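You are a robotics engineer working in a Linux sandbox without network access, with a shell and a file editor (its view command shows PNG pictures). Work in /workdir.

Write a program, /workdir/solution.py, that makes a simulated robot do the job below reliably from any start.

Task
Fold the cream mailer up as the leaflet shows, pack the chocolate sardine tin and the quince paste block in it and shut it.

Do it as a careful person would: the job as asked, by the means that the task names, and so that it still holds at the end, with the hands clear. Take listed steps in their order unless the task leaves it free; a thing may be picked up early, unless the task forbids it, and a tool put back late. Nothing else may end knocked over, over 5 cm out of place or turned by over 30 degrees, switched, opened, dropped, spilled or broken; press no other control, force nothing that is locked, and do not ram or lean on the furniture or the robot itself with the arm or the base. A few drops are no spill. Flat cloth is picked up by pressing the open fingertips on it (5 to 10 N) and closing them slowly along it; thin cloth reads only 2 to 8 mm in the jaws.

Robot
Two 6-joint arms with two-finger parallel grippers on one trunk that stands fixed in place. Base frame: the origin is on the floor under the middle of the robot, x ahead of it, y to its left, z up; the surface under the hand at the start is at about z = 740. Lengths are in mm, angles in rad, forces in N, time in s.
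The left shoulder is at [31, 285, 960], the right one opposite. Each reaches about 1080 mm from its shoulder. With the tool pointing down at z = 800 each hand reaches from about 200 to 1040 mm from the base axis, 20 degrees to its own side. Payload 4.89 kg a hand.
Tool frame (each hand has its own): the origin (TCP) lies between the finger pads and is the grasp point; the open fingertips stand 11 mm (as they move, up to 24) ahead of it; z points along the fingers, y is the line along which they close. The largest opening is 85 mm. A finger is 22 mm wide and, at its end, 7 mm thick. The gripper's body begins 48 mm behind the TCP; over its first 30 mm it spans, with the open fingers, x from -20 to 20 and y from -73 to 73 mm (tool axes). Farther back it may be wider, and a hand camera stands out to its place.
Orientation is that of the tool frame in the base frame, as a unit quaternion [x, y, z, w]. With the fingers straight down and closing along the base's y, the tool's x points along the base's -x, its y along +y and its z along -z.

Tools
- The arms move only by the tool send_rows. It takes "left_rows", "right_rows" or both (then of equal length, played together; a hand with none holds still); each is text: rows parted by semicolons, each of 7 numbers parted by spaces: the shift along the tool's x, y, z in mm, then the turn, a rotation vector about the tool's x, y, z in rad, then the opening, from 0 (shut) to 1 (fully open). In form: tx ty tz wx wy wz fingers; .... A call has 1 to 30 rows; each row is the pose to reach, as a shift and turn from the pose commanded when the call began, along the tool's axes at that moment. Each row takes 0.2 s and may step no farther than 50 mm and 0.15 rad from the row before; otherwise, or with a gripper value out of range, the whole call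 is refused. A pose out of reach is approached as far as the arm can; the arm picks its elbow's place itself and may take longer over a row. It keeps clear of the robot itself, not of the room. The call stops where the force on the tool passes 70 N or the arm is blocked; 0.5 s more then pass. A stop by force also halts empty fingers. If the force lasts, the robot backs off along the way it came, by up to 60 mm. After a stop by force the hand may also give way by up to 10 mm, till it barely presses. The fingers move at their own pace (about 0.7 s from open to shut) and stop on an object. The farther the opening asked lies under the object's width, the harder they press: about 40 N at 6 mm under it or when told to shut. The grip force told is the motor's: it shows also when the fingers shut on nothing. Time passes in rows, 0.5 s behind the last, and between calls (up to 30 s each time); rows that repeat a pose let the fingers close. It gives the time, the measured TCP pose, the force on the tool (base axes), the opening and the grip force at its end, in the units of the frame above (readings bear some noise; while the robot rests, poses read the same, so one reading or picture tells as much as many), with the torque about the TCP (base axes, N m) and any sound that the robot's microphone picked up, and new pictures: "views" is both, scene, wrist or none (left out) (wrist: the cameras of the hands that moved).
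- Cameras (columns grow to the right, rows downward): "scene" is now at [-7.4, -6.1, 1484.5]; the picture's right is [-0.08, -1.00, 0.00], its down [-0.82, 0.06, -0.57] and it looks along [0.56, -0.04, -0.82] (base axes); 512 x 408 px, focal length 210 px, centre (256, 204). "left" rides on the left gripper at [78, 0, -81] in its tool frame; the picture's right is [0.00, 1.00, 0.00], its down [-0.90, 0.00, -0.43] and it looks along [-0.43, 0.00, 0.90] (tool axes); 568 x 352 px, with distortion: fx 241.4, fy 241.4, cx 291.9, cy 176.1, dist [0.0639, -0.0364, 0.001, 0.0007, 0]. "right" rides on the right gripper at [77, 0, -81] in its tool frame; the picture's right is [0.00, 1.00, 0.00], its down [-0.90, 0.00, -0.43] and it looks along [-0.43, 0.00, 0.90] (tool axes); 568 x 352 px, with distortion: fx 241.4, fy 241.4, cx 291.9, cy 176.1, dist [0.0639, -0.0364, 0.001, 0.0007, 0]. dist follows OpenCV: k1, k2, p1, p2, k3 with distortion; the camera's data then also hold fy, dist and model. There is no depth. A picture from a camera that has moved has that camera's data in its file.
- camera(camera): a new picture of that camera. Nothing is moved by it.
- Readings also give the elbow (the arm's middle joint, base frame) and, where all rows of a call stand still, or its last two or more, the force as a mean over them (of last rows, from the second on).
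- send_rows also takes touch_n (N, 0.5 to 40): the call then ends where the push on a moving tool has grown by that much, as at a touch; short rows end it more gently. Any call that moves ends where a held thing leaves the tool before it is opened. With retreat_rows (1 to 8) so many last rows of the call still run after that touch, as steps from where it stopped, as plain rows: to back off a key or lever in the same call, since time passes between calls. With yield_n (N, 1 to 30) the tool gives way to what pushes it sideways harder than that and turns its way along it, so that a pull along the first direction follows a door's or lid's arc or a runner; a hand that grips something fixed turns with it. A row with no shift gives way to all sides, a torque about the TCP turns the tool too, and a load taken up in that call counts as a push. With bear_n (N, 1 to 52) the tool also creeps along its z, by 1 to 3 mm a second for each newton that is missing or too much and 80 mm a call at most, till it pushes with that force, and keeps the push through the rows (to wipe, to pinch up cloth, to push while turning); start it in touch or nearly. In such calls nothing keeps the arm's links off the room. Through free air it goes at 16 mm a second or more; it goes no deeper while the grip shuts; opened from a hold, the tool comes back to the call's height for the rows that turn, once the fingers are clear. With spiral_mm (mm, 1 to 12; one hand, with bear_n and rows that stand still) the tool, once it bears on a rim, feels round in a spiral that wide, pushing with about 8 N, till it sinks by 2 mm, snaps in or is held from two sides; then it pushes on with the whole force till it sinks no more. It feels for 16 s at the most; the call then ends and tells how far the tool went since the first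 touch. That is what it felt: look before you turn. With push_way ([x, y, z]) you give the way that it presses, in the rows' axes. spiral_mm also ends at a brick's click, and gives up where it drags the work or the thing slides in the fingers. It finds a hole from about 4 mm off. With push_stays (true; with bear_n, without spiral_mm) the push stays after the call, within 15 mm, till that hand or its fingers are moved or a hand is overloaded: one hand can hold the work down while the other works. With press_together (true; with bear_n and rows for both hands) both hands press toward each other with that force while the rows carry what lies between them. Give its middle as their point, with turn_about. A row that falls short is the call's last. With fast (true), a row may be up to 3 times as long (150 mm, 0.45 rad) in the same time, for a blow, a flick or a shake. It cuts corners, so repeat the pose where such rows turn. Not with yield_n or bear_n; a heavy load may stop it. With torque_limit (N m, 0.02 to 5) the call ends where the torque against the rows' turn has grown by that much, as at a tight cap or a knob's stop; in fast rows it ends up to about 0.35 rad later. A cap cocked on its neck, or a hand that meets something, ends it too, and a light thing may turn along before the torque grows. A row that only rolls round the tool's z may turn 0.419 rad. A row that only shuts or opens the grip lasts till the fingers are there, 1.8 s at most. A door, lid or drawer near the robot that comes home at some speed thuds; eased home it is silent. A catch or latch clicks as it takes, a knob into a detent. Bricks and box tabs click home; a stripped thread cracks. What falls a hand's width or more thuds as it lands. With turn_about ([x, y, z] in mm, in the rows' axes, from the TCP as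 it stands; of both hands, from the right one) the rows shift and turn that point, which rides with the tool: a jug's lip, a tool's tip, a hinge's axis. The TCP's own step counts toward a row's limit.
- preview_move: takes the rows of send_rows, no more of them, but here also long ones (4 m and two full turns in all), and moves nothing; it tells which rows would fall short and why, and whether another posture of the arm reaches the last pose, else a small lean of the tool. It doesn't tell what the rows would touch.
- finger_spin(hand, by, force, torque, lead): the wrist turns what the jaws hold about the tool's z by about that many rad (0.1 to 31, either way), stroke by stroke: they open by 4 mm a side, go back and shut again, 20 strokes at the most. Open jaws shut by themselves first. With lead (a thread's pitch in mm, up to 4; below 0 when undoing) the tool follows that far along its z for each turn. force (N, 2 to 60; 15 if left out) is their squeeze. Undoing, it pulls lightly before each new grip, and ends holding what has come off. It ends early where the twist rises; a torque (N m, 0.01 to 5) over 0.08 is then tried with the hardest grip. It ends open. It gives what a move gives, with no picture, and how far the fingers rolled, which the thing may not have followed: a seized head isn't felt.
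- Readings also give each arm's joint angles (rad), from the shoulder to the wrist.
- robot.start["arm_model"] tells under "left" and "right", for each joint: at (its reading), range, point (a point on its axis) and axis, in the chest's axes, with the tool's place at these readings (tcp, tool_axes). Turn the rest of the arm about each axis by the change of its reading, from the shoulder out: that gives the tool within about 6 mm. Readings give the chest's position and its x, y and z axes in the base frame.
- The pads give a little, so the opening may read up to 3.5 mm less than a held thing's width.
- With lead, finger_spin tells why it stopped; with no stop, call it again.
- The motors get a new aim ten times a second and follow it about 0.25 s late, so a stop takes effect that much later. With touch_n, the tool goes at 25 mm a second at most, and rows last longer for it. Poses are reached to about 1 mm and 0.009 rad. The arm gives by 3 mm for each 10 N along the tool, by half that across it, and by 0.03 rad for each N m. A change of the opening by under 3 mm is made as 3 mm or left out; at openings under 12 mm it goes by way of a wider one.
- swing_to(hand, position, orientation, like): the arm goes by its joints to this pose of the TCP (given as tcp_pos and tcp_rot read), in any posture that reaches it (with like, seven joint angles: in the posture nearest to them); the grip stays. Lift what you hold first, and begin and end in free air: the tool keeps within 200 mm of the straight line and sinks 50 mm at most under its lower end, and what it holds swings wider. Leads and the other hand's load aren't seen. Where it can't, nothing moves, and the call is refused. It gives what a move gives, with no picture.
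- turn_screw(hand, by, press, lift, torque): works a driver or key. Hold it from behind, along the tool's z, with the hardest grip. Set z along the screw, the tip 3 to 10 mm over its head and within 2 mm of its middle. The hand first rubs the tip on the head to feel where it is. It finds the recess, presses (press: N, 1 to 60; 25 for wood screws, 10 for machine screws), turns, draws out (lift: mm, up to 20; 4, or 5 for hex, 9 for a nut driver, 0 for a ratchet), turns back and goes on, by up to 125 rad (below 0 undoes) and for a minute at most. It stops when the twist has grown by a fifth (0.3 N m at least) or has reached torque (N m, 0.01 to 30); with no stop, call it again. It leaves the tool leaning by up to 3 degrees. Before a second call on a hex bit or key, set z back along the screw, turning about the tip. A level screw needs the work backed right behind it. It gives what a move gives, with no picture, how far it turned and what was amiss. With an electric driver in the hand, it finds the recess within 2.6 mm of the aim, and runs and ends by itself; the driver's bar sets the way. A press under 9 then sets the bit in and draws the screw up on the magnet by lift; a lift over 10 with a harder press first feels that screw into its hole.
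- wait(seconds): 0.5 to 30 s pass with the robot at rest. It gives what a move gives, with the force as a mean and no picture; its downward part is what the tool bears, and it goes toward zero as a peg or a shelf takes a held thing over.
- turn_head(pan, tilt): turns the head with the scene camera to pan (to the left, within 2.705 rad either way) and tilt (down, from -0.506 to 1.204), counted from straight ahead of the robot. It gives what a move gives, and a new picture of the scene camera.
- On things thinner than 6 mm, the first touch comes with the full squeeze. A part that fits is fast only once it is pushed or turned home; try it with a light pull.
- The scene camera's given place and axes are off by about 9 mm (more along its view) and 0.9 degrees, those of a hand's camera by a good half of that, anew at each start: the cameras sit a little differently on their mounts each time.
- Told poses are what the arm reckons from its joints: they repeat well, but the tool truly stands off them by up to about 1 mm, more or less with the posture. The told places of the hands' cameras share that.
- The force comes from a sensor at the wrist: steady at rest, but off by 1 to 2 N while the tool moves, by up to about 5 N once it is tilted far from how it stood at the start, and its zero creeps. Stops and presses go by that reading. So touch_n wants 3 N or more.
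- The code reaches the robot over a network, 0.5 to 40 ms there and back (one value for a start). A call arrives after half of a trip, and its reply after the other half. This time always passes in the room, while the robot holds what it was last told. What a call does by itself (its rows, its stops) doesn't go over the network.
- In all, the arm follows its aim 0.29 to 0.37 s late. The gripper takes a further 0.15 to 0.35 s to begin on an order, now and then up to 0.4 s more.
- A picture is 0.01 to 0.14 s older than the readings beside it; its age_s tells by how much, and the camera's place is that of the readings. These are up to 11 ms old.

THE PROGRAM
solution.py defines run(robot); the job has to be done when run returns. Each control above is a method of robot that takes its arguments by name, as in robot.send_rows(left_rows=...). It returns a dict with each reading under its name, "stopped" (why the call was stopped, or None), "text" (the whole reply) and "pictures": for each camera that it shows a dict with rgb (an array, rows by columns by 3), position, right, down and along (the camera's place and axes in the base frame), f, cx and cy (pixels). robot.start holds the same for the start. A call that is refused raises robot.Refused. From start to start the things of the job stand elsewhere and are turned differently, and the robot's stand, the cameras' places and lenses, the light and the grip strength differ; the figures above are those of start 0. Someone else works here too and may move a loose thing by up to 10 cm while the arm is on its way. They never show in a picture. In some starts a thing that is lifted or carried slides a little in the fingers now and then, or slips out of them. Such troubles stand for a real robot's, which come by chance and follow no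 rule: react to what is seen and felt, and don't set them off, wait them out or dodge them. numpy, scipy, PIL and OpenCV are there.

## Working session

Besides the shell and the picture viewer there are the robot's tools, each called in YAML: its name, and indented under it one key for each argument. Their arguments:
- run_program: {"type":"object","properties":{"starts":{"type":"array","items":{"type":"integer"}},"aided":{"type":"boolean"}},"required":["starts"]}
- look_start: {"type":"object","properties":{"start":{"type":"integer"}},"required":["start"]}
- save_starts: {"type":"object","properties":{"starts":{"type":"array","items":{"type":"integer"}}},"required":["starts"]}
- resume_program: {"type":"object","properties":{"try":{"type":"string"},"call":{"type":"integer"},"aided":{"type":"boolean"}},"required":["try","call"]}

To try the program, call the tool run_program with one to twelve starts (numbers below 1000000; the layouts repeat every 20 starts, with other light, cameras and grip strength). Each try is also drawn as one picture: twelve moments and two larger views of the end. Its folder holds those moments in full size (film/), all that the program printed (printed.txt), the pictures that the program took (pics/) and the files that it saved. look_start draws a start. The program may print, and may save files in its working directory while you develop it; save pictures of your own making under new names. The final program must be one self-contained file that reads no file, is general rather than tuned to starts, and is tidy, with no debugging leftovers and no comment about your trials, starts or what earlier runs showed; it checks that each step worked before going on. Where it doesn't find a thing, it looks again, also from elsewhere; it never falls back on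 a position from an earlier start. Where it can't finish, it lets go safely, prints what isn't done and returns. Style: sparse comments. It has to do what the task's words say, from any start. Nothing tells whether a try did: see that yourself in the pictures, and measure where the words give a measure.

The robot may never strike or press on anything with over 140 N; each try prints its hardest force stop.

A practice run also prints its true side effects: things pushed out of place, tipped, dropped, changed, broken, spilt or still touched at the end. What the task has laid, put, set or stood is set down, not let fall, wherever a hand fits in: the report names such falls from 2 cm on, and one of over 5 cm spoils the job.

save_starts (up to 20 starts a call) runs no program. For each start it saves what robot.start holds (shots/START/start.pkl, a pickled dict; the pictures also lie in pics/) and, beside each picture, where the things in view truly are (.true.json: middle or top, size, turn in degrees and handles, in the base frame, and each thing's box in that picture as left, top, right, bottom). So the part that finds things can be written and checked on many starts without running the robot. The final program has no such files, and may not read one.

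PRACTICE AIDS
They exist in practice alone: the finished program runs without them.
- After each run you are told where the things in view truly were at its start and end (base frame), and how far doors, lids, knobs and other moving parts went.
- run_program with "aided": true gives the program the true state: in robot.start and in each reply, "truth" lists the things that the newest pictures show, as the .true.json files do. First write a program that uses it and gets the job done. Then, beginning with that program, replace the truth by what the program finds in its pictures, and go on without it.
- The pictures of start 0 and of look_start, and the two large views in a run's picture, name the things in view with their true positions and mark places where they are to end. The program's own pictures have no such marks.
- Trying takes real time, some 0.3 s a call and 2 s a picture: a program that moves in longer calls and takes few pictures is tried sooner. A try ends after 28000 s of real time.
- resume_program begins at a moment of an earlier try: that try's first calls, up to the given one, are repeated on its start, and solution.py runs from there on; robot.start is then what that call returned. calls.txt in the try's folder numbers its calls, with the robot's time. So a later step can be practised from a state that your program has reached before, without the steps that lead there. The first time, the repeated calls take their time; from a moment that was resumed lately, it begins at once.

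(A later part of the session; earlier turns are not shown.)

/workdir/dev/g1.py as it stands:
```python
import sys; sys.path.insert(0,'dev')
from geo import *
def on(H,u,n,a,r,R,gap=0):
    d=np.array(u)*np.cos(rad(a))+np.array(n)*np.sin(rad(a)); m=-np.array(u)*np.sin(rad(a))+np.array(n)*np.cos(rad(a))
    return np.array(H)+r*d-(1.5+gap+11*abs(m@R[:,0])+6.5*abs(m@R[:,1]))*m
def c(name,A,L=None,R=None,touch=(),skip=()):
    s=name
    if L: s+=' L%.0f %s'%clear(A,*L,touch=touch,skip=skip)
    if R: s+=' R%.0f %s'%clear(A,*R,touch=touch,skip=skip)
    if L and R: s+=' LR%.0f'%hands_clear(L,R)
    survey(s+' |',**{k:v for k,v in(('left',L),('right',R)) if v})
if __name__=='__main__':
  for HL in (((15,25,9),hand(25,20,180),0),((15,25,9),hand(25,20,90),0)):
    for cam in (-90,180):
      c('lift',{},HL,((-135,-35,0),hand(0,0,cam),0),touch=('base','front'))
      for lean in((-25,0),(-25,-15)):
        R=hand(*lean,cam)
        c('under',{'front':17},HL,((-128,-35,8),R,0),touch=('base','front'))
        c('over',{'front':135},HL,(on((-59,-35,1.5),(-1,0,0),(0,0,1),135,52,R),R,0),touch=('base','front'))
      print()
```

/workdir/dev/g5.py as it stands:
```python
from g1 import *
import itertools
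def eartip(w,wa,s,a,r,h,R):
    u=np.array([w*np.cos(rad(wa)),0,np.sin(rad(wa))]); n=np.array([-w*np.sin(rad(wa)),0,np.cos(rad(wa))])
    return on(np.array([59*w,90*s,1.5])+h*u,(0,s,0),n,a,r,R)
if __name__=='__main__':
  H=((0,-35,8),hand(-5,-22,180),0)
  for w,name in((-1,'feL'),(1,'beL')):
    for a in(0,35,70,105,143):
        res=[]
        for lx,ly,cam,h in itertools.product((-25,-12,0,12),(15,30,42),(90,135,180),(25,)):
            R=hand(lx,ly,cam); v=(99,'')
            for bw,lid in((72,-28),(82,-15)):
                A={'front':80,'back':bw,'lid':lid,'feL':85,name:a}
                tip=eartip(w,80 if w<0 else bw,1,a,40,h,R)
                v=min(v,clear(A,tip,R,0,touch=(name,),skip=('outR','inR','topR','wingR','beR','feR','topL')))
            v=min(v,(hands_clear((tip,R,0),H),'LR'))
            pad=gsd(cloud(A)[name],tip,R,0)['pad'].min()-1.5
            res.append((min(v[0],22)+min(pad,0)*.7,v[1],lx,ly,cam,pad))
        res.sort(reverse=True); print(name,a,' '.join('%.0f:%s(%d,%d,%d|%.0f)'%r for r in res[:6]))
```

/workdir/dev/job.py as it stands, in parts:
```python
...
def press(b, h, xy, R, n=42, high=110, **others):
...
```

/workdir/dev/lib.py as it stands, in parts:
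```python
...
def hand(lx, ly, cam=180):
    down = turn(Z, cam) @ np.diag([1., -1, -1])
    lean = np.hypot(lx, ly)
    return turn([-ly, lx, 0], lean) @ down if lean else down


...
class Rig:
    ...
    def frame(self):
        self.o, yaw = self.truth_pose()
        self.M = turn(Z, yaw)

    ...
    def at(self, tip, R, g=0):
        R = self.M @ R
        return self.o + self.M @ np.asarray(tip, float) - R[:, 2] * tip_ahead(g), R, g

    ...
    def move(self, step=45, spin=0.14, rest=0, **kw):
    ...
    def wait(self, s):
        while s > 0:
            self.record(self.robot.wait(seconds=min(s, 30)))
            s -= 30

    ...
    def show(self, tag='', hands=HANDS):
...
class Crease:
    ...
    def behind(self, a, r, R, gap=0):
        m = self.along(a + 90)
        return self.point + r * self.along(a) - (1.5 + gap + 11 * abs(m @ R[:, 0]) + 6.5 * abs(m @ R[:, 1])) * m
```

```bash
cd /workdir; cat dev/geo.py dev/dry.py dev/g6.py dev/g8.py; ls runs/033_start4 runs/033_start4/pics runs/033_start4/film; cat runs/033_start4/printed.txt
```

```text
import numpy as np, pickle, json, cv2
from scipy.spatial.transform import Rotation as Rot
rad=np.radians
def unit(v):
    v=np.asarray(v,float); return v/np.linalg.norm(v)
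def axes(z,x):
    z=unit(z); x=unit(np.asarray(x,float)-z*np.dot(x,z)); return np.c_[x,np.cross(z,x),z]
def turn(axis,deg): return Rot.from_rotvec(unit(axis)*rad(deg)).as_matrix()
def tip_ahead(g): return 11+0.92*(np.sqrt(57.15**2-(42.5*g-4.9)**2)-43)
def hand(lx,ly,cam):
    "tool whose wrist leans lx deg toward +x and ly deg toward +y; camera toward azimuth cam"
    a=np.hypot(lx,ly)
    R=axes([0,0,-1],[np.cos(rad(cam)),np.sin(rad(cam)),0])
    return R if a==0 else turn([-ly,lx,0],a)@R
def rect(x0,x1,y0,y1): return [(x0,y0),(x1,y0),(x1,y1),(x0,y1)]
PAN={'base':(None,None,None,rect(-59,59,-93,93)),'front':('base',(-59,0),(-1,0),rect(-128,-59,-90,90)),'back':('base',(59,0),(1,0),rect(59,128,-90,90)),
 'lid':('back',(128,0),(1,0),rect(128,242.5,-82.5,82.5)),'tuck':('lid',(242.5,0),(1,0),[(242.5,-77),(285,-77),(299,-71),(305,-57),(305,57),(299,71),(285,77),(242.5,77)])}
for s,n in((1,'L'),(-1,'R')):
    f=lambda P,k=1:[(k*x,s*y) for x,y in P]
    ear=[(62,90),(126,90),(124,119),(109,144.5),(62,144.5)]
    PAN['fe'+n]=('front',(0,90*s),(0,s),f(ear,-1)); PAN['be'+n]=('back',(0,90*s),(0,s),f(ear))
    PAN['wing'+n]=('lid',(0,82.5*s),(0,s),f([(130,82.5),(233,82.5),(213,141),(178,141),(155,128),(140,112),(132,96)]))
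    PAN['out'+n]=('base',(0,93*s),(0,s),f(rect(-60.5,60.5,93,162))); PAN['top'+n]=('out'+n,(0,162*s),(0,s),f(rect(-56.5,56.5,162,169)))
    PAN['in'+n]=('top'+n,(0,169*s),(0,s),f([(-56.5,169),(56.5,169),(53.3,235),(-53.3,235)]))
def frames(A):
    F={}
    for n,(par,h,d,_) in PAN.items():
        if par is None: F[n]=(np.eye(3),np.zeros(3)); continue
        R=turn([d[1],-d[0],0],A.get(n,0)); h=np.array([*h,1.5]); P,t=F[par]
        F[n]=(P@R,t+P@(h-R@h))
    return F
GR={}
for n,(_,_,_,poly) in PAN.items():
    poly=np.array(poly,np.float32); pts=[]
    for a,b in zip(poly,np.roll(poly,1,0)):
        k=int(np.linalg.norm(a-b)/3)+2; pts+=list(a+(b-a)*np.linspace(0,1,k)[:,None])
    lo,hi=poly.min(0),poly.max(0)
    pts+=[(x,y) for x in np.arange(lo[0],hi[0],7) for y in np.arange(lo[1],hi[1],7) if cv2.pointPolygonTest(poly,(float(x),float(y)),False)>0]
    GR[n]=np.c_[np.array(pts),np.full(len(pts),1.5)]
def cloud(A):
    return {n:GR[n]@R.T+t for n,(R,t) in frames(A).items()}
def sbox(q,lo,hi):
    lo,hi=np.array(lo,float),np.array(hi,float); d=np.abs(q-(lo+hi)/2)-(hi-lo)/2
    return np.linalg.norm(np.maximum(d,0),axis=1)+np.minimum(d.max(1),0)
def slink(q,a,b,r,hx):
    a,b=np.array(a,float),np.array(b,float); p=q[:,1:]-a; t=np.clip(p@(b-a)/((b-a)@(b-a)),0,1)
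    d=np.c_[np.linalg.norm(p-t[:,None]*(b-a),axis=1)-r,np.abs(q[:,0])-hx]
    return np.linalg.norm(np.maximum(d,0),axis=1)+np.minimum(d.max(1),0)
def gsd(P,tip,R,g,pads=True):
    "signed distance of points to the hand, by part"
    q=(P-tip)@R; q[:,2]*=-1; q[:,1]=np.abs(q[:,1]); w=42.5*g; e=23.8-tip_ahead(g); yk=57+11*g; hk=88+4*g
    d={'link':np.minimum.reduce([sbox(q,(-13,w,42),(13,w+28,54)),slink(q,(w+25,48),(yk,hk),7,13),slink(q,(yk,hk),(30,107-e),7,13),slink(q,(w+7,44),(13,100-e),6,20)]),
       'body':np.minimum(sbox(q,(-25,-38,88-e),(25,38,130-e)),np.maximum(np.hypot(q[:,0],q[:,1])-38,np.maximum(122-e-q[:,2],q[:,2]-320))),
       'box':sbox(q,(-57,-18,110-e),(-30,18,147-e)),
       'cam':np.minimum(sbox(q,(65,-21,113-e),(100,21,143-e)),sbox(q,(35,-8,133-e),(70,8,160-e)))}
    if pads: d['pad']=np.minimum(sbox(q,(-11,w,0),(11,w+6.5,38)),sbox(q,(-8,w,7),(8,w+13,42)))
    return d
def clear(A,tip,R,g=0,touch=(),skip=()):
    best=(1e9,'')
    for n,P in cloud(A).items():
        if n in skip: continue
        for k,d in gsd(P,np.array(tip,float),R,g,n not in touch).items():
            best=min(best,(d.min()-1.5,n+'/'+k))
    return best
def hand_points(tip,R,g):
    w=42.5*g; e=23.8-tip_ahead(g); yk=57+11*g; hk=88+4*g; Q=[]
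    for s in(1,-1):
        for x in(-1,1):
            for (a,b,hx) in (((w+6,0),(w+13,38),11),((w+30,46),(yk+6,hk),13),((yk+6,hk),(37,125),13),((w+7,44),(13,100),20)):
                Q+=[(x*hx,s*(a[0]+(b[0]-a[0])*t),a[1]+(b[1]-a[1])*t) for t in np.linspace(0,1,6)]
        Q+=[(x,s*21,h-e) for x in(65,82,100) for h in(113,128,143)]+[(-57,s*18,h-e) for h in(110,128,147)]
    Q+=[(38*np.cos(a),38*np.sin(a),h) for a in np.arange(0,6.28,.52) for h in range(122,321,22)]
    Q=np.array(Q); Q[:,2]*=-1
    return Q@R.T+tip
def hands_clear(a,b):
    return min(min(d.min() for d in gsd(hand_points(*a),np.array(b[0],float),b[1],b[2]).values()),min(d.min() for d in gsd(hand_points(*b),np.array(a[0],float),a[1],a[2]).values()))
AM=pickle.load(open('/workdir/shots/0/start.pkl','rb'))['arm_model']
J=[0,1,3,4,5,6]
class Arm:
    def __init__(s,h):
        m=AM[h]; s.h=h; s.at=np.array(m['at'])[J]; s.rng=np.array(m['range'])[J]; s.pt=np.array(m['point'])[J]+[0,0,960]; s.ax=np.array(m['axis'])[J]; s.ax/=np.linalg.norm(s.ax,axis=1)[:,None]
        s.tcp=np.array(m['tcp'])+[0,0,960]; s.R0=np.array(m['tool_axes']).T
        s.K=[np.array([[0,-a[2],a[1]],[a[2],0,-a[0]],[-a[1],a[0],0]]) for a in s.ax]
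    def fk(s,q):
        R=np.eye(3); t=np.zeros(3); P=[];A=[]
        for p,a,K,d in zip(s.pt,s.ax,s.K,q-s.at):
            P.append(R@p+t); A.append(R@a); Q=np.eye(3)+np.sin(d)*K+(1-np.cos(d))*K@K; t=t+R@(p-Q@p); R=R@Q
        return R@s.tcp+t,R@s.R0,np.array(P),np.array(A)
    def ik(s,p,R,q):
        q=q.copy()
        for _ in range(40):
            t,Q,P,A=s.fk(q); e=np.r_[p-t,300*Rot.from_matrix(R@Q.T).as_rotvec()]
            if np.abs(e).max()<.05: break
            Jm=np.vstack([np.cross(A,t-P).T,300*A.T]); d=np.linalg.solve(Jm.T@Jm+25*np.eye(6),Jm.T@e); q+=d*min(1,.3/np.abs(d).max()); q[2]=max(q[2],.1)
        return q,np.abs(e).max()
    def caps(s,q):
        t,R,P,A=s.fk(q); z=R[:,2]; w=t-242*z; sh=P[1]; side=unit((sh-P[0])*[1,1,0]); el=P[2]
        u=unit(w-P[4])
        return {'base':(P[0]-[0,0,160],P[0]+[0,0,20],62),'sho':(P[0],sh+side*20,62),'upper':(sh,el+side*131,55),'elbow':(el,el+side*150,60),'fore':(el,P[3],42),
                'w1':(P[3]-side*15,P[4],41),'w2':(P[4]-u*15,w,41),'w3':(w-z*15,t-100*z,40),'cam':(t-105*z+R[:,0]*40,t-105*z+R[:,0]*82,24),'grip':(t-68*z+R[:,1]*45,t-68*z-R[:,1]*45,22)}
def segd(a,b,c,d):
    t=np.linspace(0,1,14)[:,None]; P=a+(b-a)*t; k=np.clip((P-c)@(d-c)/((d-c)@(d-c)),0,1)[:,None]
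    return np.linalg.norm(P-c-k*(d-c),axis=1).min()
ARMS={h:Arm(h) for h in('left','right')}
def arm_report(h,q):
    a=ARMS[h]; C=a.caps(q); out={}
    out['joint']=min((min(q[i]-a.rng[i,0],a.rng[i,1]-q[i])*200,'q%d'%i) for i in range(6))
    out['sing']=min((abs(np.sin(q[4]))*200-30,'wrist'),((q[2]-.25)*200,'stretch'))
    out['self']=min((segd(*C[m][:2],*C[n][:2])-C[m][2]-C[n][2],m+'-'+n) for m,ns in(('base',('w1','w2','w3','cam','grip')),('sho',('w1','w2','w3','cam','grip')),('upper',('w1','w2','w3','cam','grip')),('fore',('w3','cam','grip'))) for n in ns)
    t=np.linspace(0,1,8)[:,None]
    out['plat']=min((sbox(C[n][0]+(C[n][1]-C[n][0])*t,(-130,-550,740),(150,550,797.5)).min()-C[n][2],n) for n in('fore','w1','w2','w3','cam','grip'))
    out['table']=min((min(C[n][0][2],C[n][1][2])-C[n][2]-770,n) for n in('fore','w1','w2'))
    return out,C
def pair(CL,CR):
    return min((segd(*a[:2],*b[:2])-a[2]-b[2],m+'-'+n) for m,a in CL.items() if m not in('base','sho') for n,b in CR.items() if n not in('base','sho'))
LAY=[]
for i in range(20):
    for t in json.load(open(f'/workdir/shots/{i}/pics/000_scene.true.json'))['things']:
        if t['name']=='cream mailer': LAY.append((t['centre'][0],t['centre'][1],t['yaw']+90))
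GRID=[(x,y,0) for x in(330,370,410,460) for y in(80,150,220,290)]
def foot(lay): return lay[0]+308 if lay in LAY else max(675,lay[0]+355)
def reach(h,lay,tip,R,g=0,q=None):
    M=turn([0,0,1],lay[2]); Rw=M@R; p=np.array([lay[0],lay[1],740])+M@np.array(tip,float)-Rw[:,2]*tip_ahead(g); a=ARMS[h]
    if q is not None: return a.ik(p,Rw,q)
    q=a.at.copy(); t,Q,_,_=a.fk(q); w=Rot.from_matrix(Q.T@Rw).as_rotvec()
    for k in(.33,.66,1): q,e=a.ik(t+(p-t)*k,Q@Rot.from_rotvec(w*k).as_matrix(),q)
    return q,e
def survey(name,lays=None,**poses):
    worst={}
    for i,lay in enumerate(lays or LAY):
        C={}
        for h,p in poses.items():
            q,e=reach(h,lay,*p); r,C[h]=arm_report(h,q)
            t=np.linspace(0,1,8)[:,None]
            def leaf(P):
                d=P[:,[0,2]]-[foot(lay),740]; u=np.array([.589,.808]); k=np.clip(d@u,0,328)
                return (np.linalg.norm(d-k[:,None]*u,axis=1)*np.where((d@[-.808,.589]<0)&(d[:,1]<265),-1,1)).min()
            r['leaf']=min((leaf(C[h][n][0]+(C[h][n][1]-C[h][n][0])*t)-C[h][n][2],n) for n in('fore','w1','w2','w3','cam','grip'))
            if e>1: r={'ik':(-e,'')}
            for k,v in r.items(): worst.setdefault(h[0].upper()+k,[]).append((*v,i))
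        if len(C)==2: worst.setdefault('pair',[]).append((*pair(C['left'],C['right']),i))
    print(name,' '.join('%s=%.0f(%s@%d,n%d)'%(k,*min(v),sum(x[0]<20 for x in v)) for k,v in worst.items() if min(v)[0]<45))
if __name__=='__main__':
    print(len(LAY))
    q=np.array([0.213,0.003,2.786,2.901,1.602,0.265]); print(ARMS['left'].fk(q)[0]); r,CL=arm_report('left',q); print(r)
    r,CR=arm_report('right',np.array([0.651,1.025,1.04,1.693,1.012,0.572])); print(r,pair(CL,CR))
"dry.py 'code' : run stage code on a mock robot (no physics) and replay its rows on the canonical layouts"
import sys, os, pickle, io, contextlib; sys.path.insert(0,'/workdir/dev')
import numpy as np
from scipy.spatial.transform import Rotation as Rot
import replay, g6
ns={}; exec(open('/workdir/solution.py').read(),ns)
class Mock:
    def __init__(s):
        s.start=dict(pickle.load(open('/workdir/shots/0/start.pkl','rb'))); s.r=s.start; s.r['truth']=[]
    def send_rows(s,**k):
        s.r=dict(s.r,stopped=None,text='',time=s.r['time']+.5)
        for h in('left','right'):
            if h+'_rows' in k:
                rows=k[h+'_rows'].split(';'); v=np.array(rows[-1].split(),float); R=Rot.from_quat(s.r[h+'_tcp_rot'])
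                s.r[h+'_tcp_pos']=np.array(s.r[h+'_tcp_pos'])+R.apply(v[:3]); s.r[h+'_tcp_rot']=(R*Rot.from_rotvec(v[3:6])).as_quat(); s.r[h+'_opening']=85*v[6]
        s.r['time']+=.2*len(rows)
        return s.r
    def wait(s,seconds): s.r=dict(s.r,time=s.r['time']+seconds); return s.r
os.chdir('/tmp')
Rig=ns['Rig']; marks=[]
def frame(b): b.o=np.array([400,150,740.]); b.M=np.eye(3)
Rig.frame=frame; Rig.show=lambda b,tag='',*a: marks.append('%d:%s'%(b.n,tag)); Rig.angle=lambda b,n:{'front wall':80,'back wall':72}.get(n,0)
ns['catch_edge']=lambda b,h,edge,out,R,push=6:(np.array([*edge,0.])+out*6.5,np.zeros(3))
b=Rig(Mock()); b.frame()
b.move(left=b.at([0,230,170],ns['hand'](5,10)),right=b.at([0,-230,170],ns['hand'](5,-10))); n0=b.n
with contextlib.redirect_stdout(io.StringIO()): exec(sys.argv[1],dict(ns,b=b))
print('%.0f s'%b.r['time'],' '.join(marks))
keep=[]
for r in np.loadtxt('trace.txt'):
    if r[0]>n0 and (not keep or np.abs((r-keep[-1])[1:]*np.tile([1,1,1,200,200,200,0],2)).max()>22): keep.append(r)
replay.replay(keep,g6.CANON)
from g5 import *
CANON=[(367,231,0),(361,219,0),(342,135,0),(351,104,0),(381,80,0),(446,290,0),(453,276,0),(455,184,0)]
def arms(**poses):
    w=(99,'')
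    t=np.linspace(0,1,8)[:,None]
    for lay in CANON:
        C={}
        for h,p in poses.items():
            q,e=reach(h,lay,*p); r,C[h]=arm_report(h,q)
            if e>1: return (-99,'ik')
            def leaf(P):
                d=P[:,[0,2]]-[foot(lay),740]; u=np.array([.589,.808]); k=np.clip(d@u,0,328)
                return (np.linalg.norm(d-k[:,None]*u,axis=1)*np.where((d@[-.808,.589]<0)&(d[:,1]<265),-1,1)).min()
            r['leaf']=min((leaf(C[h][n][0]+(C[h][n][1]-C[h][n][0])*t)-C[h][n][2],n) for n in('fore','w1','w2','w3','cam','grip'))
            for k,v in r.items(): w=min(w,(v[0]-(26 if k=='self' else 0),h[0]+v[1]))
        if len(C)==2:
            v=pair(C['left'],C['right']); w=min(w,(v[0]-26,'P'+v[1]))
    return w
if __name__=='__main__':
  from multiprocessing import Pool
  H=((0,-35,8),hand(-5,-22,180),0)
  def f(a):
    w,name,a,lx,ly,cam=a
    R=hand(lx,ly,cam); v=(99,'')
    for bw,lid in((72,-28),(82,-15)):
        A={'front':80,'back':bw,'lid':lid,'beL':80,name:a}
        tip=eartip(w,80 if w<0 else bw,1,a,40,25,R)
        v=min(v,clear(A,tip,R,0,touch=(name,),skip=('outR','inR','topR','wingR','beR','feR','topL')))
    v=min(v,(hands_clear((tip,R,0),H),'LR'))
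    pad=gsd(cloud(A)[name],tip,R,0)['pad'].min()-1.5
    if v[0]<-2: return (-99,'',lx,ly,cam,pad,0,0)
    u=arms(left=(tip,R,0),right=H)
    return (min(v[0],10)+min(pad,0)*.5+min(u[0],20)*.6,v[1]+'%.0f'%v[0],lx,ly,cam,pad,u[1],u[0])
  with Pool() as p:
   for w,name,aa in((-1,'feL',(-15,0,45,90,143)),(1,'beL',(105,143))):
    for a in aa:
        res=p.map(f,[(w,name,a,*q) for q in itertools.product((-20,-10,0,10,20),(-10,0,10,20,30),(90,135,180,225))])
        res.sort(reverse=True); print(name,a,' '.join('%.0f:%s(%d,%d,%d|%.0f)%s%.0f'%r for r in res[:4]))
import g6
from g6 import *
g6.CANON[:]=[(470,250,0),(470,290,0),(470,130,0),(470,80,0)]
H=((0,-35,8),hand(-5,-22,180),0)
def f(a):
    name,a,a0,lx,ly,cam=a; w=-1 if name=='feL' else 1
    R=hand(lx,ly,cam); v=(99,'')
    for bw,lid in((76,-32),(84,-24)):
        A={'front':88,'back':bw,'lid':lid,'beL':80,name:a0}
        tip=eartip(w,88 if w<0 else bw,1,a,42,22,R)
        v=min(v,clear(A,tip,R,0,touch=(name,) if a==a0 else (),skip=('outR','inR','topR','wingR','beR','feR','topL')))
    pad=gsd(cloud(A)[name],tip,R,0)['pad'].min()-1.5
    if v[0]<-2: return (-99,'',lx,ly,cam,pad,0,0)
    u=arms(left=(tip,R,0),right=H)
    return (min(v[0],10)+min(pad,0)*.5+min(u[0],20)*.6,v[1]+'%.0f'%v[0],lx,ly,cam,pad,u[1],u[0])
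for name,aa,L in(('feL',((-45,-25),(-25,-25),(0,0),(45,45)),((-15,-8,0,8),(10,20,30,40),(135,180))),('beL',((-35,-14),(-14,-14),(15,15)),((5,15,25),(35,45,52),(110,135,160)))):
    for a in aa:
        res=[f((name,*a,*q)) for q in itertools.product(*L)]
        res.sort(reverse=True); print(name,a,' '.join('%.0f:%s(%d,%d,%d|%.0f)%s%.0f'%r for r in res[:4]))
runs/033_start4:
calls.txt
film
film.png
log.txt
pics
printed.txt
solution.py
trace.txt

runs/033_start4/film:
00_0s.png
01_17s.png
02_35s.png
03_59s.png
04_78s.png
05_92s.png
06_103s.png
07_128s.png
08_153s.png
09_181s.png
10_196s.png
11_208s.png

runs/033_start4/pics:
000_left.json
000_left.png
000_right.json
000_right.png
000_scene.json
000_scene.png
062_left.json
062_left.png
062_scene.json
062_scene.png
065_left.json
065_left.png
065_scene.json
065_scene.png
066_left.json
066_left.png
066_scene.json
066_scene.png
098_scene.json
098_scene.png
100_scene.json
100_scene.png
119_scene.json
119_scene.png
121_right.json
121_right.png
121_scene.json
121_scene.png
127_right.json
127_right.png
127_scene.json
127_scene.png
129_right.json
129_right.png
129_scene.json
129_scene.png
target 342.0 0 35.61684894774176 34.144311036042865
#5 10s off L[76.0 187.0 129.8] F[0.1 -0.2 -0.4] R[80.5 -158.3 130.5] F[0.0 -0.1 -0.5] M[0.0 -1.1 0.0] t0 
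#9 16s hold L[22.1 5.3 6.0] F[-9.4 0.2 44.1] R[-143.3 -37.6 -10.3] F[0.1 0.3 -0.1] M[0.0 0.0 0.0] t0 
#16 24s under R[-131.1 -38.4 12.9] F[-10.2 -1.6 -0.5] M[1.0 0.4 0.1] t0 fw=20
#17 25s mid R[-99.3 -37.4 43.8] F[-3.6 2.1 -2.0] M[1.0 0.4 0.1] t0 fw=59
#18 29s over L[23.2 5.6 5.8] F[-5.6 2.6 42.6] R[-13.5 -37.9 30.7] F[-14.0 -1.6 11.9] M[1.2 0.4 0.3] t0 fw=149 lfe=-34 rfe=-34
#20 37s rest R[-72.5 -37.7 56.4] F[-0.2 0.4 0.1] M[1.2 0.4 0.3] t0 fw=88 lfe=-23 rfe=-23
floor 0.1 1.0/-0 0.3/0 0.4/1 0.6/0 1.0/2 1.1/2 1.9/4
floor 0.1 0.8/-0 0.8/0 0.3/0 -0.0/1 0.5/3 0.2/4 0.2/6
#41 71s broke L[195.4 99.3 92.8] F[4.2 3.0 1.1] M[0.0 0.2 0.0] t0 bw=9 fw=88 lfe=-23 lwing=4 l=42 rfe=-23
#42 72s rest L[255.1 103.9 30.3] F[-0.0 -0.2 0.5] M[0.0 0.2 0.0] t0 fw=88 lfe=-23 lwing=1 l=12 rfe=-23
#43 76s scoop L[222.1 99.7 36.4] F[1.1 -1.2 -0.2] M[0.0 0.2 0.0] t0 bw=4 fw=88 lfe=-23 lwing=1 l=23 rfe=-23
#44 78s up L[91.8 99.5 147.9] F[2.2 -0.9 0.0] M[0.0 0.2 0.0] t0 bw=56 fw=88 lfe=-23 lwing=2 l=40 rfe=-23
#45 80s down L[88.1 45.2 103.1] F[3.0 0.5 1.6] M[0.0 0.2 0.0] t0 bw=64 fw=88 lfe=-23 lwing=1 l=35 rfe=-23
#46 82s down L[78.1 29.7 52.1] F[3.6 -1.2 0.8] R[-9.3 20.3 6.6] F[-3.9 -7.4 41.7] M[0.0 0.2 0.0] t0 bw=76 fw=88 lfe=-23 lwing=1 l=19 rfe=-23
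#47 83s mid L[47.2 29.9 51.8] F[6.4 -1.3 -0.7] R[-9.4 20.3 6.6] F[-4.1 -7.5 41.5] M[0.0 0.2 0.0] t0 bw=107 fw=88 lfe=-23 lwing=1 l=13 rfe=-23
#48 86s over L[18.7 30.0 32.3] F[16.3 -1.9 20.2] R[-9.4 20.3 6.7] F[-4.7 -7.1 41.5] M[0.0 0.2 0.0] t0 bw=146 fw=88 lbe=-25 lfe=-23 lwing=1 l=-55 rbe=-25
#50 95s rest  M[0.0 0.4 -0.1] t0 bw=81 fw=88 lbe=-14 lfe=-23 lwing=1 l=-29 rbe=-14
#51 98s off L[110.4 239.9 189.6] F[0.1 -0.4 -0.3] R[-9.6 20.6 6.5] F[-3.4 -8.6 42.3] M[0.0 0.6 -0.1] t0 bw=79 fw=88 lbe=-14 lfe=-23 lwing=1 l=-29 rbe=-14
#57 112s over L[33.1 61.9 27.1] F[0.4 0.9 0.2] R[0.8 -34.9 3.7] F[-1.9 -5.3 38.7] M[0.0 0.2 0.0] t0 bw=74 fw=88 lbe=147 lfe=-23 lwing=1 l=-29 rbe=-14
#58 114s rest L[31.7 170.4 55.4] F[1.5 -0.0 -0.1] M[0.0 0.2 0.0] t0 bw=72 fw=88 lbe=82 lfe=-23 lwing=1 l=-29 rbe=-14
  #60 stops so far: 1, the hardest at 70 N
  #60 stopped in row 5 (left hand): the force on the tool passed its limit at 70 N (the readings are from after the stop); the commanded pose is now the measured one
#60 118s over L[-23.8 128.3 31.5] F[0.8 1.9 -0.1] R[5.8 -40.5 4.7] F[-1.0 -1.6 5.1] M[11.7 -29.8 -12.8] t0 bw=72 fw=117 lbe=81 lfe=-26 l=-29 rbe=-14
  #61 stops so far: 1, the hardest at 70 N
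#61 119s rest L[-27.9 174.4 49.7] F[0.9 -0.7 -0.2] M[26.6 -58.3 -15.8] t0 bw=70 fw=88 lbe=81 lfe=-23 lwing=1 l=-30 rbe=-14
  #62 stops so far: 1, the hardest at 70 N
  #63 stops so far: 2, the hardest at 84 N
  #63 stopped in row 10 (left hand): the force on the tool passed its limit at 84 N (the readings are from after the stop); the commanded pose is now the measured one
  #64 stops so far: 3, the hardest at 84 N
  #64 stopped in row 8 (left hand): the force on the tool passed its limit at 80 N (the readings are from after the stop); the commanded pose is now the measured one
  #65 stops so far: 4, the hardest at 84 N
  #65 stopped in row 11 (left hand): the force on the tool passed its limit at 74 N (the readings are from after the stop); the commanded pose is now the measured one
  #66 stops so far: 4, the hardest at 84 N
  #67 stops so far: 4, the hardest at 84 N
#67 136s over L[-27.8 83.6 67.2] F[1.4 0.9 4.4] R[37.5 -60.9 30.9] F[-0.4 -0.1 0.3] M[1.0 2.5 1.7] t0 bw=74 fw=108 lbe=81 lfe=-23 l=-30 rbe=144
  #68 stops so far: 4, the hardest at 84 N
#68 137s rest R[35.5 -170.1 58.8] F[0.7 1.0 -0.7] M[1.0 2.5 1.7] t0 bw=71 fw=108 lbe=81 lfe=-23 lwing=1 rbe=80
  #69 stops so far: 4, the hardest at 84 N
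  #70 stops so far: 4, the hardest at 84 N
#70 145s over L[-28.7 83.9 65.1] F[1.2 0.2 0.1] R[-21.5 -61.3 10.6] F[0.3 0.6 -0.2] M[33.1 30.8 18.9] t0 bw=69 fw=91 lbe=81 lfe=-23 lwing=1 l=-30 rbe=80
  #71 stops so far: 4, the hardest at 84 N
#71 146s rest R[-21.9 -173.4 38.3] F[0.7 1.2 -0.4] M[34.0 30.7 19.3] t0 bw=69 fw=88 lbe=81 lfe=-23 lwing=1 l=-30
  #72 stops so far: 4, the hardest at 84 N
  #73 stops so far: 4, the hardest at 84 N
  #74 stops so far: 4, the hardest at 84 N
  #75 stops so far: 4, the hardest at 84 N
#75 153s pinch R[-60.5 0.3 35.4] F[0.1 0.1 0.0] M[34.0 30.7 19.3] t0 bw=69 fw=88 lbe=81 lfe=-23 l=-30 rbe=80
  #76 stops so far: 4, the hardest at 84 N
#76 156s rolled R[-60.7 43.3 97.2] F[-0.4 -0.9 0.2] M[34.0 30.7 19.3] t0 bw=69 fw=88 lbe=81 lfe=-23 lwing=1 l=-30 rbe=80 rfe=-4
  #77 stops so far: 4, the hardest at 84 N
  #78 stops so far: 4, the hardest at 84 N
#78 162s rolled R[-60.5 -43.5 97.4] F[-0.6 1.7 0.5] M[34.0 30.7 19.3] t0 bw=69 fw=88 lbe=81 lfe=-23 l=-30 rbe=80
  #79 stops so far: 4, the hardest at 84 N
  #80 stops so far: 4, the hardest at 84 N
  #81 stops so far: 4, the hardest at 84 N
#81 168s off R[-63.2 -0.7 121.5] F[-0.3 0.3 -0.2] M[34.0 30.7 19.3] t0 bw=69 fw=88 lbe=81 lfe=-23 lwing=1 l=-30 rbe=80
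  #82 stops so far: 4, the hardest at 84 N
  #83 stops so far: 4, the hardest at 84 N
#83 171s seat R[-0.0 -93.7 64.4] F[-1.3 -0.4 3.8] M[-0.0 0.0 0.0] t0 bw=75 fw=88 lbe=81 lfe=-23 lwing=1 l=-30 rbe=80
  #84 stops so far: 4, the hardest at 84 N
#84 172s seated R[-0.3 -93.6 114.5] F[-0.0 -0.1 0.2] M[-0.0 0.0 0.0] t0 bw=75 fw=88 lbe=81 lfe=-23 lwing=1 l=-30 rbe=80
  #85 stops so far: 4, the hardest at 84 N
  #86 stops so far: 4, the hardest at 84 N
  #87 stops so far: 4, the hardest at 84 N
  #88 stops so far: 4, the hardest at 84 N
  #89 stops so far: 4, the hardest at 84 N
  #90 stops so far: 4, the hardest at 84 N
#90 185s under R[-0.8 -221.8 9.6] F[0.3 0.5 -0.8] M[0.0 0.0 -0.0] t0 bw=74 fw=88 lbe=80 lfe=-23 l=-30 rbe=80
  #91 stops so far: 4, the hardest at 84 N
#91 188s lift R[0.3 -161.0 104.8] F[0.5 0.6 -0.3] M[0.0 0.0 -0.0] t0 bw=74 fw=88 lbe=80 lfe=-23 l=-30 rbe=80
  #92 stops so far: 4, the hardest at 84 N
#92 190s up R[0.2 -117.1 111.6] F[0.4 0.1 -0.2] M[0.0 0.0 -0.0] t0 bw=74 fw=88 lbe=80 lfe=-23 l=-30 rbe=80
  #93 stops so far: 4, the hardest at 84 N
#93 192s roll R[-0.1 -88.8 100.4] F[0.3 -0.6 0.0] M[0.0 0.0 -0.0] t0 bw=74 fw=88 lbe=80 lfe=-23 lwing=1 l=-30 rbe=80
  #94 stops so far: 4, the hardest at 84 N
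#94 194s flat R[0.1 -67.7 63.8] F[0.6 -0.0 0.1] M[0.0 0.0 -0.0] t0 bw=74 fw=88 lbe=79 lfe=-23 l=-30 rfe=-4
  #95 stops so far: 4, the hardest at 84 N
#95 195s down R[-0.4 -65.6 47.0] F[0.4 -0.1 0.2] M[0.0 0.0 -0.0] t0 bw=74 fw=88 lbe=79 lfe=-23 l=-30 rfe=-4
  #96 stops so far: 4, the hardest at 84 N
#96 196s down R[0.0 -65.3 31.1] F[-0.1 -0.2 0.4] M[0.0 0.0 -0.0] t0 bw=74 fw=88 lbe=79 lfe=-23 l=-30 rbe=79 rfe=-4
  #97 stops so far: 4, the hardest at 84 N
#97 198s w52 R[-0.0 -69.9 27.7] F[-0.9 -0.6 0.9] M[0.0 0.0 -0.0] t0 bw=74 fw=88 lbe=79 lfe=-23 l=-30 rbe=78 rfe=-4
  #98 stops so far: 4, the hardest at 84 N
#98 199s w42 R[-0.2 -74.7 27.2] F[-0.8 -0.3 0.6] M[0.0 0.0 -0.0] t0 bw=74 fw=88 lbe=79 lfe=-23 l=-30 rbe=78 rfe=-4
  #99 stops so far: 4, the hardest at 84 N
#99 201s w32 R[-0.1 -79.5 27.0] F[-1.6 -0.5 1.0] M[0.0 0.0 -0.0] t0 bw=74 fw=88 lbe=79 lfe=-23 l=-30 rbe=78 rfe=-4
  #100 stops so far: 4, the hardest at 84 N
#100 202s w23 R[-0.0 -84.0 27.1] F[-1.1 -0.7 0.7] M[0.0 0.0 -0.0] t0 bw=74 fw=88 lbe=79 lfe=-23 l=-30 rbe=79 rfe=-4
  #101 stops so far: 4, the hardest at 84 N
#101 203s w15 R[-0.4 -87.9 27.1] F[-0.8 -0.1 0.3] M[0.0 0.0 -0.0] t0 bw=74 fw=88 lbe=79 lfe=-23 l=-30 rbe=79 rfe=-4
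  #102 stops so far: 4, the hardest at 84 N
#102 205s shut 0.0 L[-1.6 36.2 3.6] F[-7.5 1.8 41.9] R[-0.6 -89.1 26.1] F[-3.1 -0.4 2.5] M[0.0 0.0 -0.0] t0 bw=75 fw=88 lbe=79 lfe=-23 l=-30 rbe=84 rfe=-4
  #103 stops so far: 4, the hardest at 84 N
#103 207s open R[-0.2 -89.6 30.2] F[-0.3 -0.2 -0.1] M[0.2 -0.0 0.2] t0 bw=73 fw=88 lbe=79 lfe=-23 l=-30 rbe=78 rfe=-4
  #104 stops so far: 4, the hardest at 84 N
#104 208s off R[-0.7 -89.8 129.9] F[-0.1 0.3 -0.2] M[0.2 -0.0 0.2] t0 bw=73 fw=88 lbe=79 lfe=-23 lwing=1 l=-30 rbe=78 rfe=-4
real 372.4182631969452
```

View /workdir/start0/pics/000_scene.png

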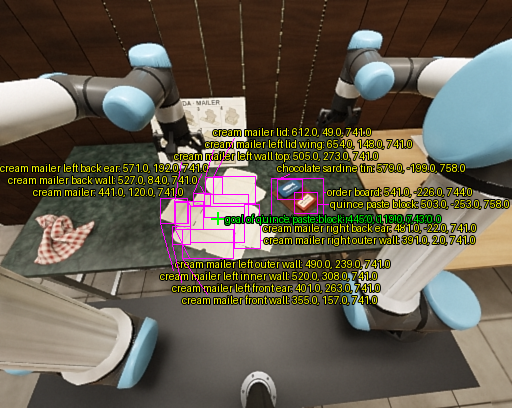

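```bash
cd /workdir; cat mk.sh; cat dev/e9.py; sed -n 14,24p runs/033_start4/calls.txt | cut -c1-150; sed -n 48,56p runs/033_start4/calls.txt | cut -c1-150; grep -n "rest \|off " runs/033_start11/printed.txt | head -5 | cut -c1-200
```

```text
#!/bin/bash
cat "$@" > /workdir/solution.py


def run(robot):
    b = Rig(robot); b.frame()
    b.T.setdefault('cream mailer front wall', {'now': 72})
    try:
        for h in HANDS:
            p, R, g = b.aim[h]
            b.move(**{h: (p + Z, R, g)}); b.sync(h)
        break_sides(b, 'right', (1, -1), -22, 270, 0, left=(np.array([420, 280, 1170.]), hand(0, 0), 0)); b.frame()
        b.move(right=park(b, 'right'))
        b.move(left=park(b, 'left'))
        hold(b, 'left'); b.frame()
        side_wall(b, 'right')
    except Failed as e:
        print('failed', e)
    print('real', time.time() - b.t0)
14 20.9 s send_rows
15 21.9 s send_rows
16 23.5 s send_rows
17 25.2 s send_rows
18 29.1 s send_rows
19 34.7 s wait
20 36.6 s send_rows
21 38.3 s send_rows
22 41.8 s send_rows
23 43.5 s send_rows
24 45.0 s send_rows
48 86.0 s send_rows
49 91.6 s wait
50 95.0 s send_rows
51 97.5 s send_rows
52 99.0 s send_rows
53 101.1 s send_rows
54 102.8 s send_rows
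55 104.3 s send_rows
56 107.2 s send_rows
2:#8 15s off L[76.2 187.3 130.3] F[-0.2 0.0 0.0] R[80.1 -158.4 129.6] F[0.0 0.4 0.1] M[-0.2 4.2 -0.2] t0 
7:#23 42s rest R[-72.4 -38.5 55.4] F[0.7 -0.2 1.2] M[0.2 0.1 0.3] t0 fw=89 lfe=-24 rfe=-24
11:#42 75s rest L[255.5 105.1 29.9] F[-0.8 0.4 -0.2] M[0.0 0.6 -0.1] t0 fw=88 lfe=-24 lwing=1 l=11 rfe=-24
18:#50 95s rest  M[0.0 0.6 -0.1] t0 bw=81 fw=88 lbe=-13 lfe=-24 lwing=1 l=-28 rbe=-13 rfe=-24
19:#51 98s off L[109.8 239.5 190.1] F[0.2 -0.3 0.6] R[-10.4 20.9 7.1] F[-3.3 -7.6 36.9] M[0.0 0.6 -0.1] t0 bw=79 fw=88 lbe=-13 lfe=-24 lwing=1 l=-28 rbe=-13 rfe=-24
```

```bash
cd /workdir; cat > dev/e10.py <<'EOF'


def run(robot):
    b = Rig(robot); b.frame()
    try:
        y = -38
        R = hand(-25, -12)
        c = Crease([-59, y, 1.5], -X, Z)
        press(b, 'left', (26, 5), hand(18, 22), right=[b.at([-110, y, 90], R), b.at(c.behind(70, 55, R), R)])
        for top in (162, 170, 178):
            path = [b.at(c.behind(a, 55, R, -1), R) for a in np.r_[np.linspace(70, 145, 9), np.linspace(150, top, 5)]]
            b.move(right=path, rest=2); b.show('over %d' % top, ['right'])
            b.wait(5)
            b.move(right=path[::-2] + [path[0]]); b.show('rest', [])
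        b.move(right=[b.at([-100, y, 100], R), b.at([-40, y, 100], hand(0, -12)), b.at([-40, y, 55], hand(0, -12))])
        b.move(right=[b.at([-75, y, 55], hand(0, -12)), b.at([-30, y, 55], hand(0, -12))], step=10); b.show('low end', [])
        b.move(right=[b.at([-40, y, 100], hand(0, -12))], views='both')
    except Failed as e:
        print('failed', e)
    print('real', time.time() - b.t0)
EOF
./mk.sh dev/lib.py dev/job.py dev/e10.py
```

```text
(no output)
```

resume_program:
  try: "033_start4"
  call: 21
  aided: true

```text
start 4: the program ran to its end; ended at 85 s after 15 calls; force stops 0; side effects: parcel is still touched; picture: runs/034_start4/film.png
truly, at the start (base frame, mm): cream mailer middle [367.0, 135.0, 741.0], turned -96.0 degrees; chocolate sardine tin middle [404.0, -269.0, 758.0], turned -128.0 degrees; cream mailer inside top [371.0, 135.0, 743.0], turned -96.0 degrees; quince paste block middle [326.0, -217.0, 758.0], turned -121.0 degrees; cream mailer left lid wing middle [562.0, 224.0, 741.0], turned to 0.0 degrees (shut 90.0, open 0.0); cream mailer left back ear middle [470.0, 242.0, 741.0], turned to 0.0 degrees (shut 90.0, open 0.0); cream mailer lid middle [551.0, 117.0, 741.0], turned to -0.0 degrees (shut 90.0, open 0.0); cream mailer back wall middle [460.0, 126.0, 741.0], turned to -0.0 degrees (shut 90.0, open 0.0); cream mailer left outer wall middle [379.0, 262.0, 741.0], turned to -0.0 degrees (shut 90.0, open 0.0); cream mailer tuck flap middle [639.0, 109.0, 741.0], turned to -0.0 degrees (shut 90.0, open 0.0); cream mailer left wall top middle [383.0, 300.0, 741.0], turned to 0.0 degrees (shut 90.0, open 0.0); cream mailer left inner wall middle [386.0, 337.0, 741.0], turned to 0.0 degrees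 (shut 90.0, open 0.0); cream mailer right lid wing middle [541.0, 10.0, 741.0], turned to 0.0 degrees (shut 90.0, open 0.0); cream mailer right back ear middle [447.0, 10.0, 741.0], turned to 0.0 degrees (shut 90.0, open 0.0); leaflet middle [802.0, 117.0, 873.0], turned -90.0 degrees; cream mailer left front ear middle [286.0, 260.0, 741.0], turned to -0.0 degrees (shut 90.0, open 0.0)
truly, at the end (base frame, mm): cream mailer middle [344.0, 134.0, 741.0], turned -90.0 degrees; chocolate sardine tin middle [404.0, -269.0, 758.0], turned -128.0 degrees; cream mailer inside top [348.0, 134.0, 743.0], turned -90.0 degrees; quince paste block middle [326.0, -217.0, 758.0], turned -121.0 degrees; cream mailer back wall middle [438.0, 135.0, 742.0], turned to 0.0 degrees (shut 90.0, open 0.0); cream mailer front wall middle [289.0, 134.0, 775.0], turned to 96.9 degrees (shut 90.0, open 0.0); cream mailer right front ear middle [271.0, 25.0, 777.0], turned to -45.0 degrees (shut 90.0, open 0.0); cream mailer left back ear middle [436.0, 251.0, 742.0], turned to 0.0 degrees (shut 90.0, open 0.0); cream mailer left outer wall middle [343.0, 262.0, 741.0], turned to 0.0 degrees (shut 90.0, open 0.0); cream mailer left front ear middle [270.0, 242.0, 777.0], turned to -45.1 degrees (shut 90.0, open 0.0); cream mailer right back ear middle [437.0, 18.0, 742.0], turned to 0.0 degrees (shut 90.0, open 0.0); cream mailer right outer wall middle [345.0, 6.0, 742.0], turned to 0.0 degrees (shut 90.0, open 0.0); cream mailer lid middle [530.0, 135.0, 742.0], turned to -0.0 degrees (shut 90.0, open 0.0); cream mailer left wall top middle [343.0, 300.0, 742.0], turned to 0.0 degrees (shut 90.0, open 0.0); cream mailer right wall top middle [345.0, -32.0, 742.0], turned to 0.0 degrees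 (shut 90.0, open 0.0); cream mailer left lid wing middle [529.0, 243.0, 742.0], turned to 0.0 degrees (shut 90.0, open 0.0)
truly, parts that move: cream mailer left lid wing turns from 90 (shut) to 0 (open) degrees: 0 at the start, 0 to 0 on the way, 0 at the end; cream mailer left back ear turns from 90 (shut) to 0 (open) degrees: 0 at the start, 0 to 0 on the way, 0 at the end; cream mailer lid turns from 90 (shut) to 0 (open) degrees: -0 at the start, -0 to -0 on the way, -0 at the end; cream mailer back wall turns from 90 (shut) to 0 (open) degrees: -0 at the start, -0 to -0 on the way, 0 at the end; cream mailer left outer wall turns from 90 (shut) to 0 (open) degrees: -0 at the start, -0 to -0 on the way, 0 at the end; cream mailer tuck flap turns from 90 (shut) to 0 (open) degrees: -0 at the start, -0 to -0 on the way, -0 at the end; cream mailer left wall top turns from 90 (shut) to 0 (open) degrees: 0 at the start, 0 to 0 on the way, 0 at the end; cream mailer left inner wall turns from 90 (shut) to 0 (open) degrees: 0 at the start, 0 to 0 on the way, 0 at the end
#4 47s over 162 R[-10.3 -37.5 23.9] F[-7.1 -0.3 8.1] M[0.0 0.0 0.0] t0 fw=157 lfe=-64 rfe=-64
#6 56s rest  M[0.6 -0.2 0.0] t0 fw=94 lfe=-36 rfe=-36
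#7 60s over 170 R[-8.0 -37.3 21.7] F[-8.8 -2.1 16.1] M[0.6 -0.2 0.0] t0 fw=160 lfe=-75 rfe=-75
#9 67s rest  M[0.6 -0.0 0.0] t0 fw=96 lfe=-43 rfe=-43
#10 71s over 178 R[-7.3 -37.2 20.7] F[-11.5 -4.9 27.4] M[0.8 -0.0 0.2] t0 fw=162 lfe=-79 rfe=-79
#12 79s rest  M[1.0 -0.0 0.0] t0 fw=97 lfe=-45 rfe=-45
#14 84s low end  M[1.0 -0.0 0.0] t0 fw=115 lfe=-45 rfe=-45
real 92.2984402179718
```

```bash
cd /workdir
cat dev/g5.py dev/replay.py; nproc
```

```text
from g1 import *
import itertools
def eartip(w,wa,s,a,r,h,R):
    u=np.array([w*np.cos(rad(wa)),0,np.sin(rad(wa))]); n=np.array([-w*np.sin(rad(wa)),0,np.cos(rad(wa))])
    return on(np.array([59*w,90*s,1.5])+h*u,(0,s,0),n,a,r,R)
if __name__=='__main__':
  H=((0,-35,8),hand(-5,-22,180),0)
  for w,name in((-1,'feL'),(1,'beL')):
    for a in(0,35,70,105,143):
        res=[]
        for lx,ly,cam,h in itertools.product((-25,-12,0,12),(15,30,42),(90,135,180),(25,)):
            R=hand(lx,ly,cam); v=(99,'')
            for bw,lid in((72,-28),(82,-15)):
                A={'front':80,'back':bw,'lid':lid,'feL':85,name:a}
                tip=eartip(w,80 if w<0 else bw,1,a,40,h,R)
                v=min(v,clear(A,tip,R,0,touch=(name,),skip=('outR','inR','topR','wingR','beR','feR','topL')))
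            v=min(v,(hands_clear((tip,R,0),H),'LR'))
            pad=gsd(cloud(A)[name],tip,R,0)['pad'].min()-1.5
            res.append((min(v[0],22)+min(pad,0)*.7,v[1],lx,ly,cam,pad))
        res.sort(reverse=True); print(name,a,' '.join('%.0f:%s(%d,%d,%d|%.0f)'%r for r in res[:6]))
"replay.py run first last [all|x,y,yaw ...]: arm clearances of a run's commanded rows; default grid x(330,370,410,460) by y(80,150,220,290)"
import sys; sys.path.insert(0,'/workdir/dev')
from geo import *
def replay(keep,lays):
    bad={}
    t=np.linspace(0,1,8)[:,None]
    for i,lay in enumerate(lays):
        q={'left':None,'right':None}; old={}; C={}
        def leaf(P):
            d=P[:,[0,2]]-[foot(lay),740]; u=np.array([.589,.808]); k=np.clip(d@u,0,328)
            return (np.linalg.norm(d-k[:,None]*u,axis=1)*np.where((d@[-.808,.589]<0)&(d[:,1]<265),-1,1)).min()
        for r in keep:
            for h,v in(('left',r[1:8]),('right',r[8:15])):
                if h in old and np.abs(old[h]-v).max()<1e-3: continue
                old[h]=v
                q[h],e=reach(h,lay,v[:3],Rot.from_rotvec(v[3:6]).as_matrix(),v[6],q[h]); rep,C[h]=arm_report(h,q[h])
                rep['leaf']=min((leaf(C[h][n][0]+(C[h][n][1]-C[h][n][0])*t)-C[h][n][2],n) for n in('fore','w1','w2','w3','cam','grip'))
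                if e>1: rep={'ik':(-e,'')}
                for k,x in rep.items():
                    if x[0]<(36 if k=='self' else 15): bad.setdefault((h[0].upper()+k,x[1]),[]).append((x[0],int(r[0]),i))
            x=pair(C['left'],C['right'])
            if x[0]<36 and x[1]!='grip-grip': bad.setdefault(('pair',x[1]),[]).append((x[0],int(r[0]),i))
    for (k,n),v in sorted(bad.items()):
        w={}
        for x in v: w[x[2]]=min(w.get(x[2],99),x[0])
        print('%s %s calls %s:'%(k,n,','.join(map(str,sorted({x[1] for x in v})[:8]))),' '.join('%s=%.0f'%(i if lays is LAY else '%d/%d'%lays[i][:2],x) for i,x in sorted(w.items())))
if __name__=='__main__':
    T=np.loadtxt(sys.argv[1]+'/trace.txt'); a,b=int(sys.argv[2]),int(sys.argv[3])
    keep=[]
    for r in T:
        if a<=r[0]<=b and (not keep or np.abs((r-keep[-1])[1:]*np.tile([1,1,1,200,200,200,0],2)).max()>22): keep.append(r)
    replay(keep,GRID if len(sys.argv)==4 else LAY if sys.argv[4]=='all' else [tuple(map(float,s.split(','))) for s in sys.argv[4:]])
2
```

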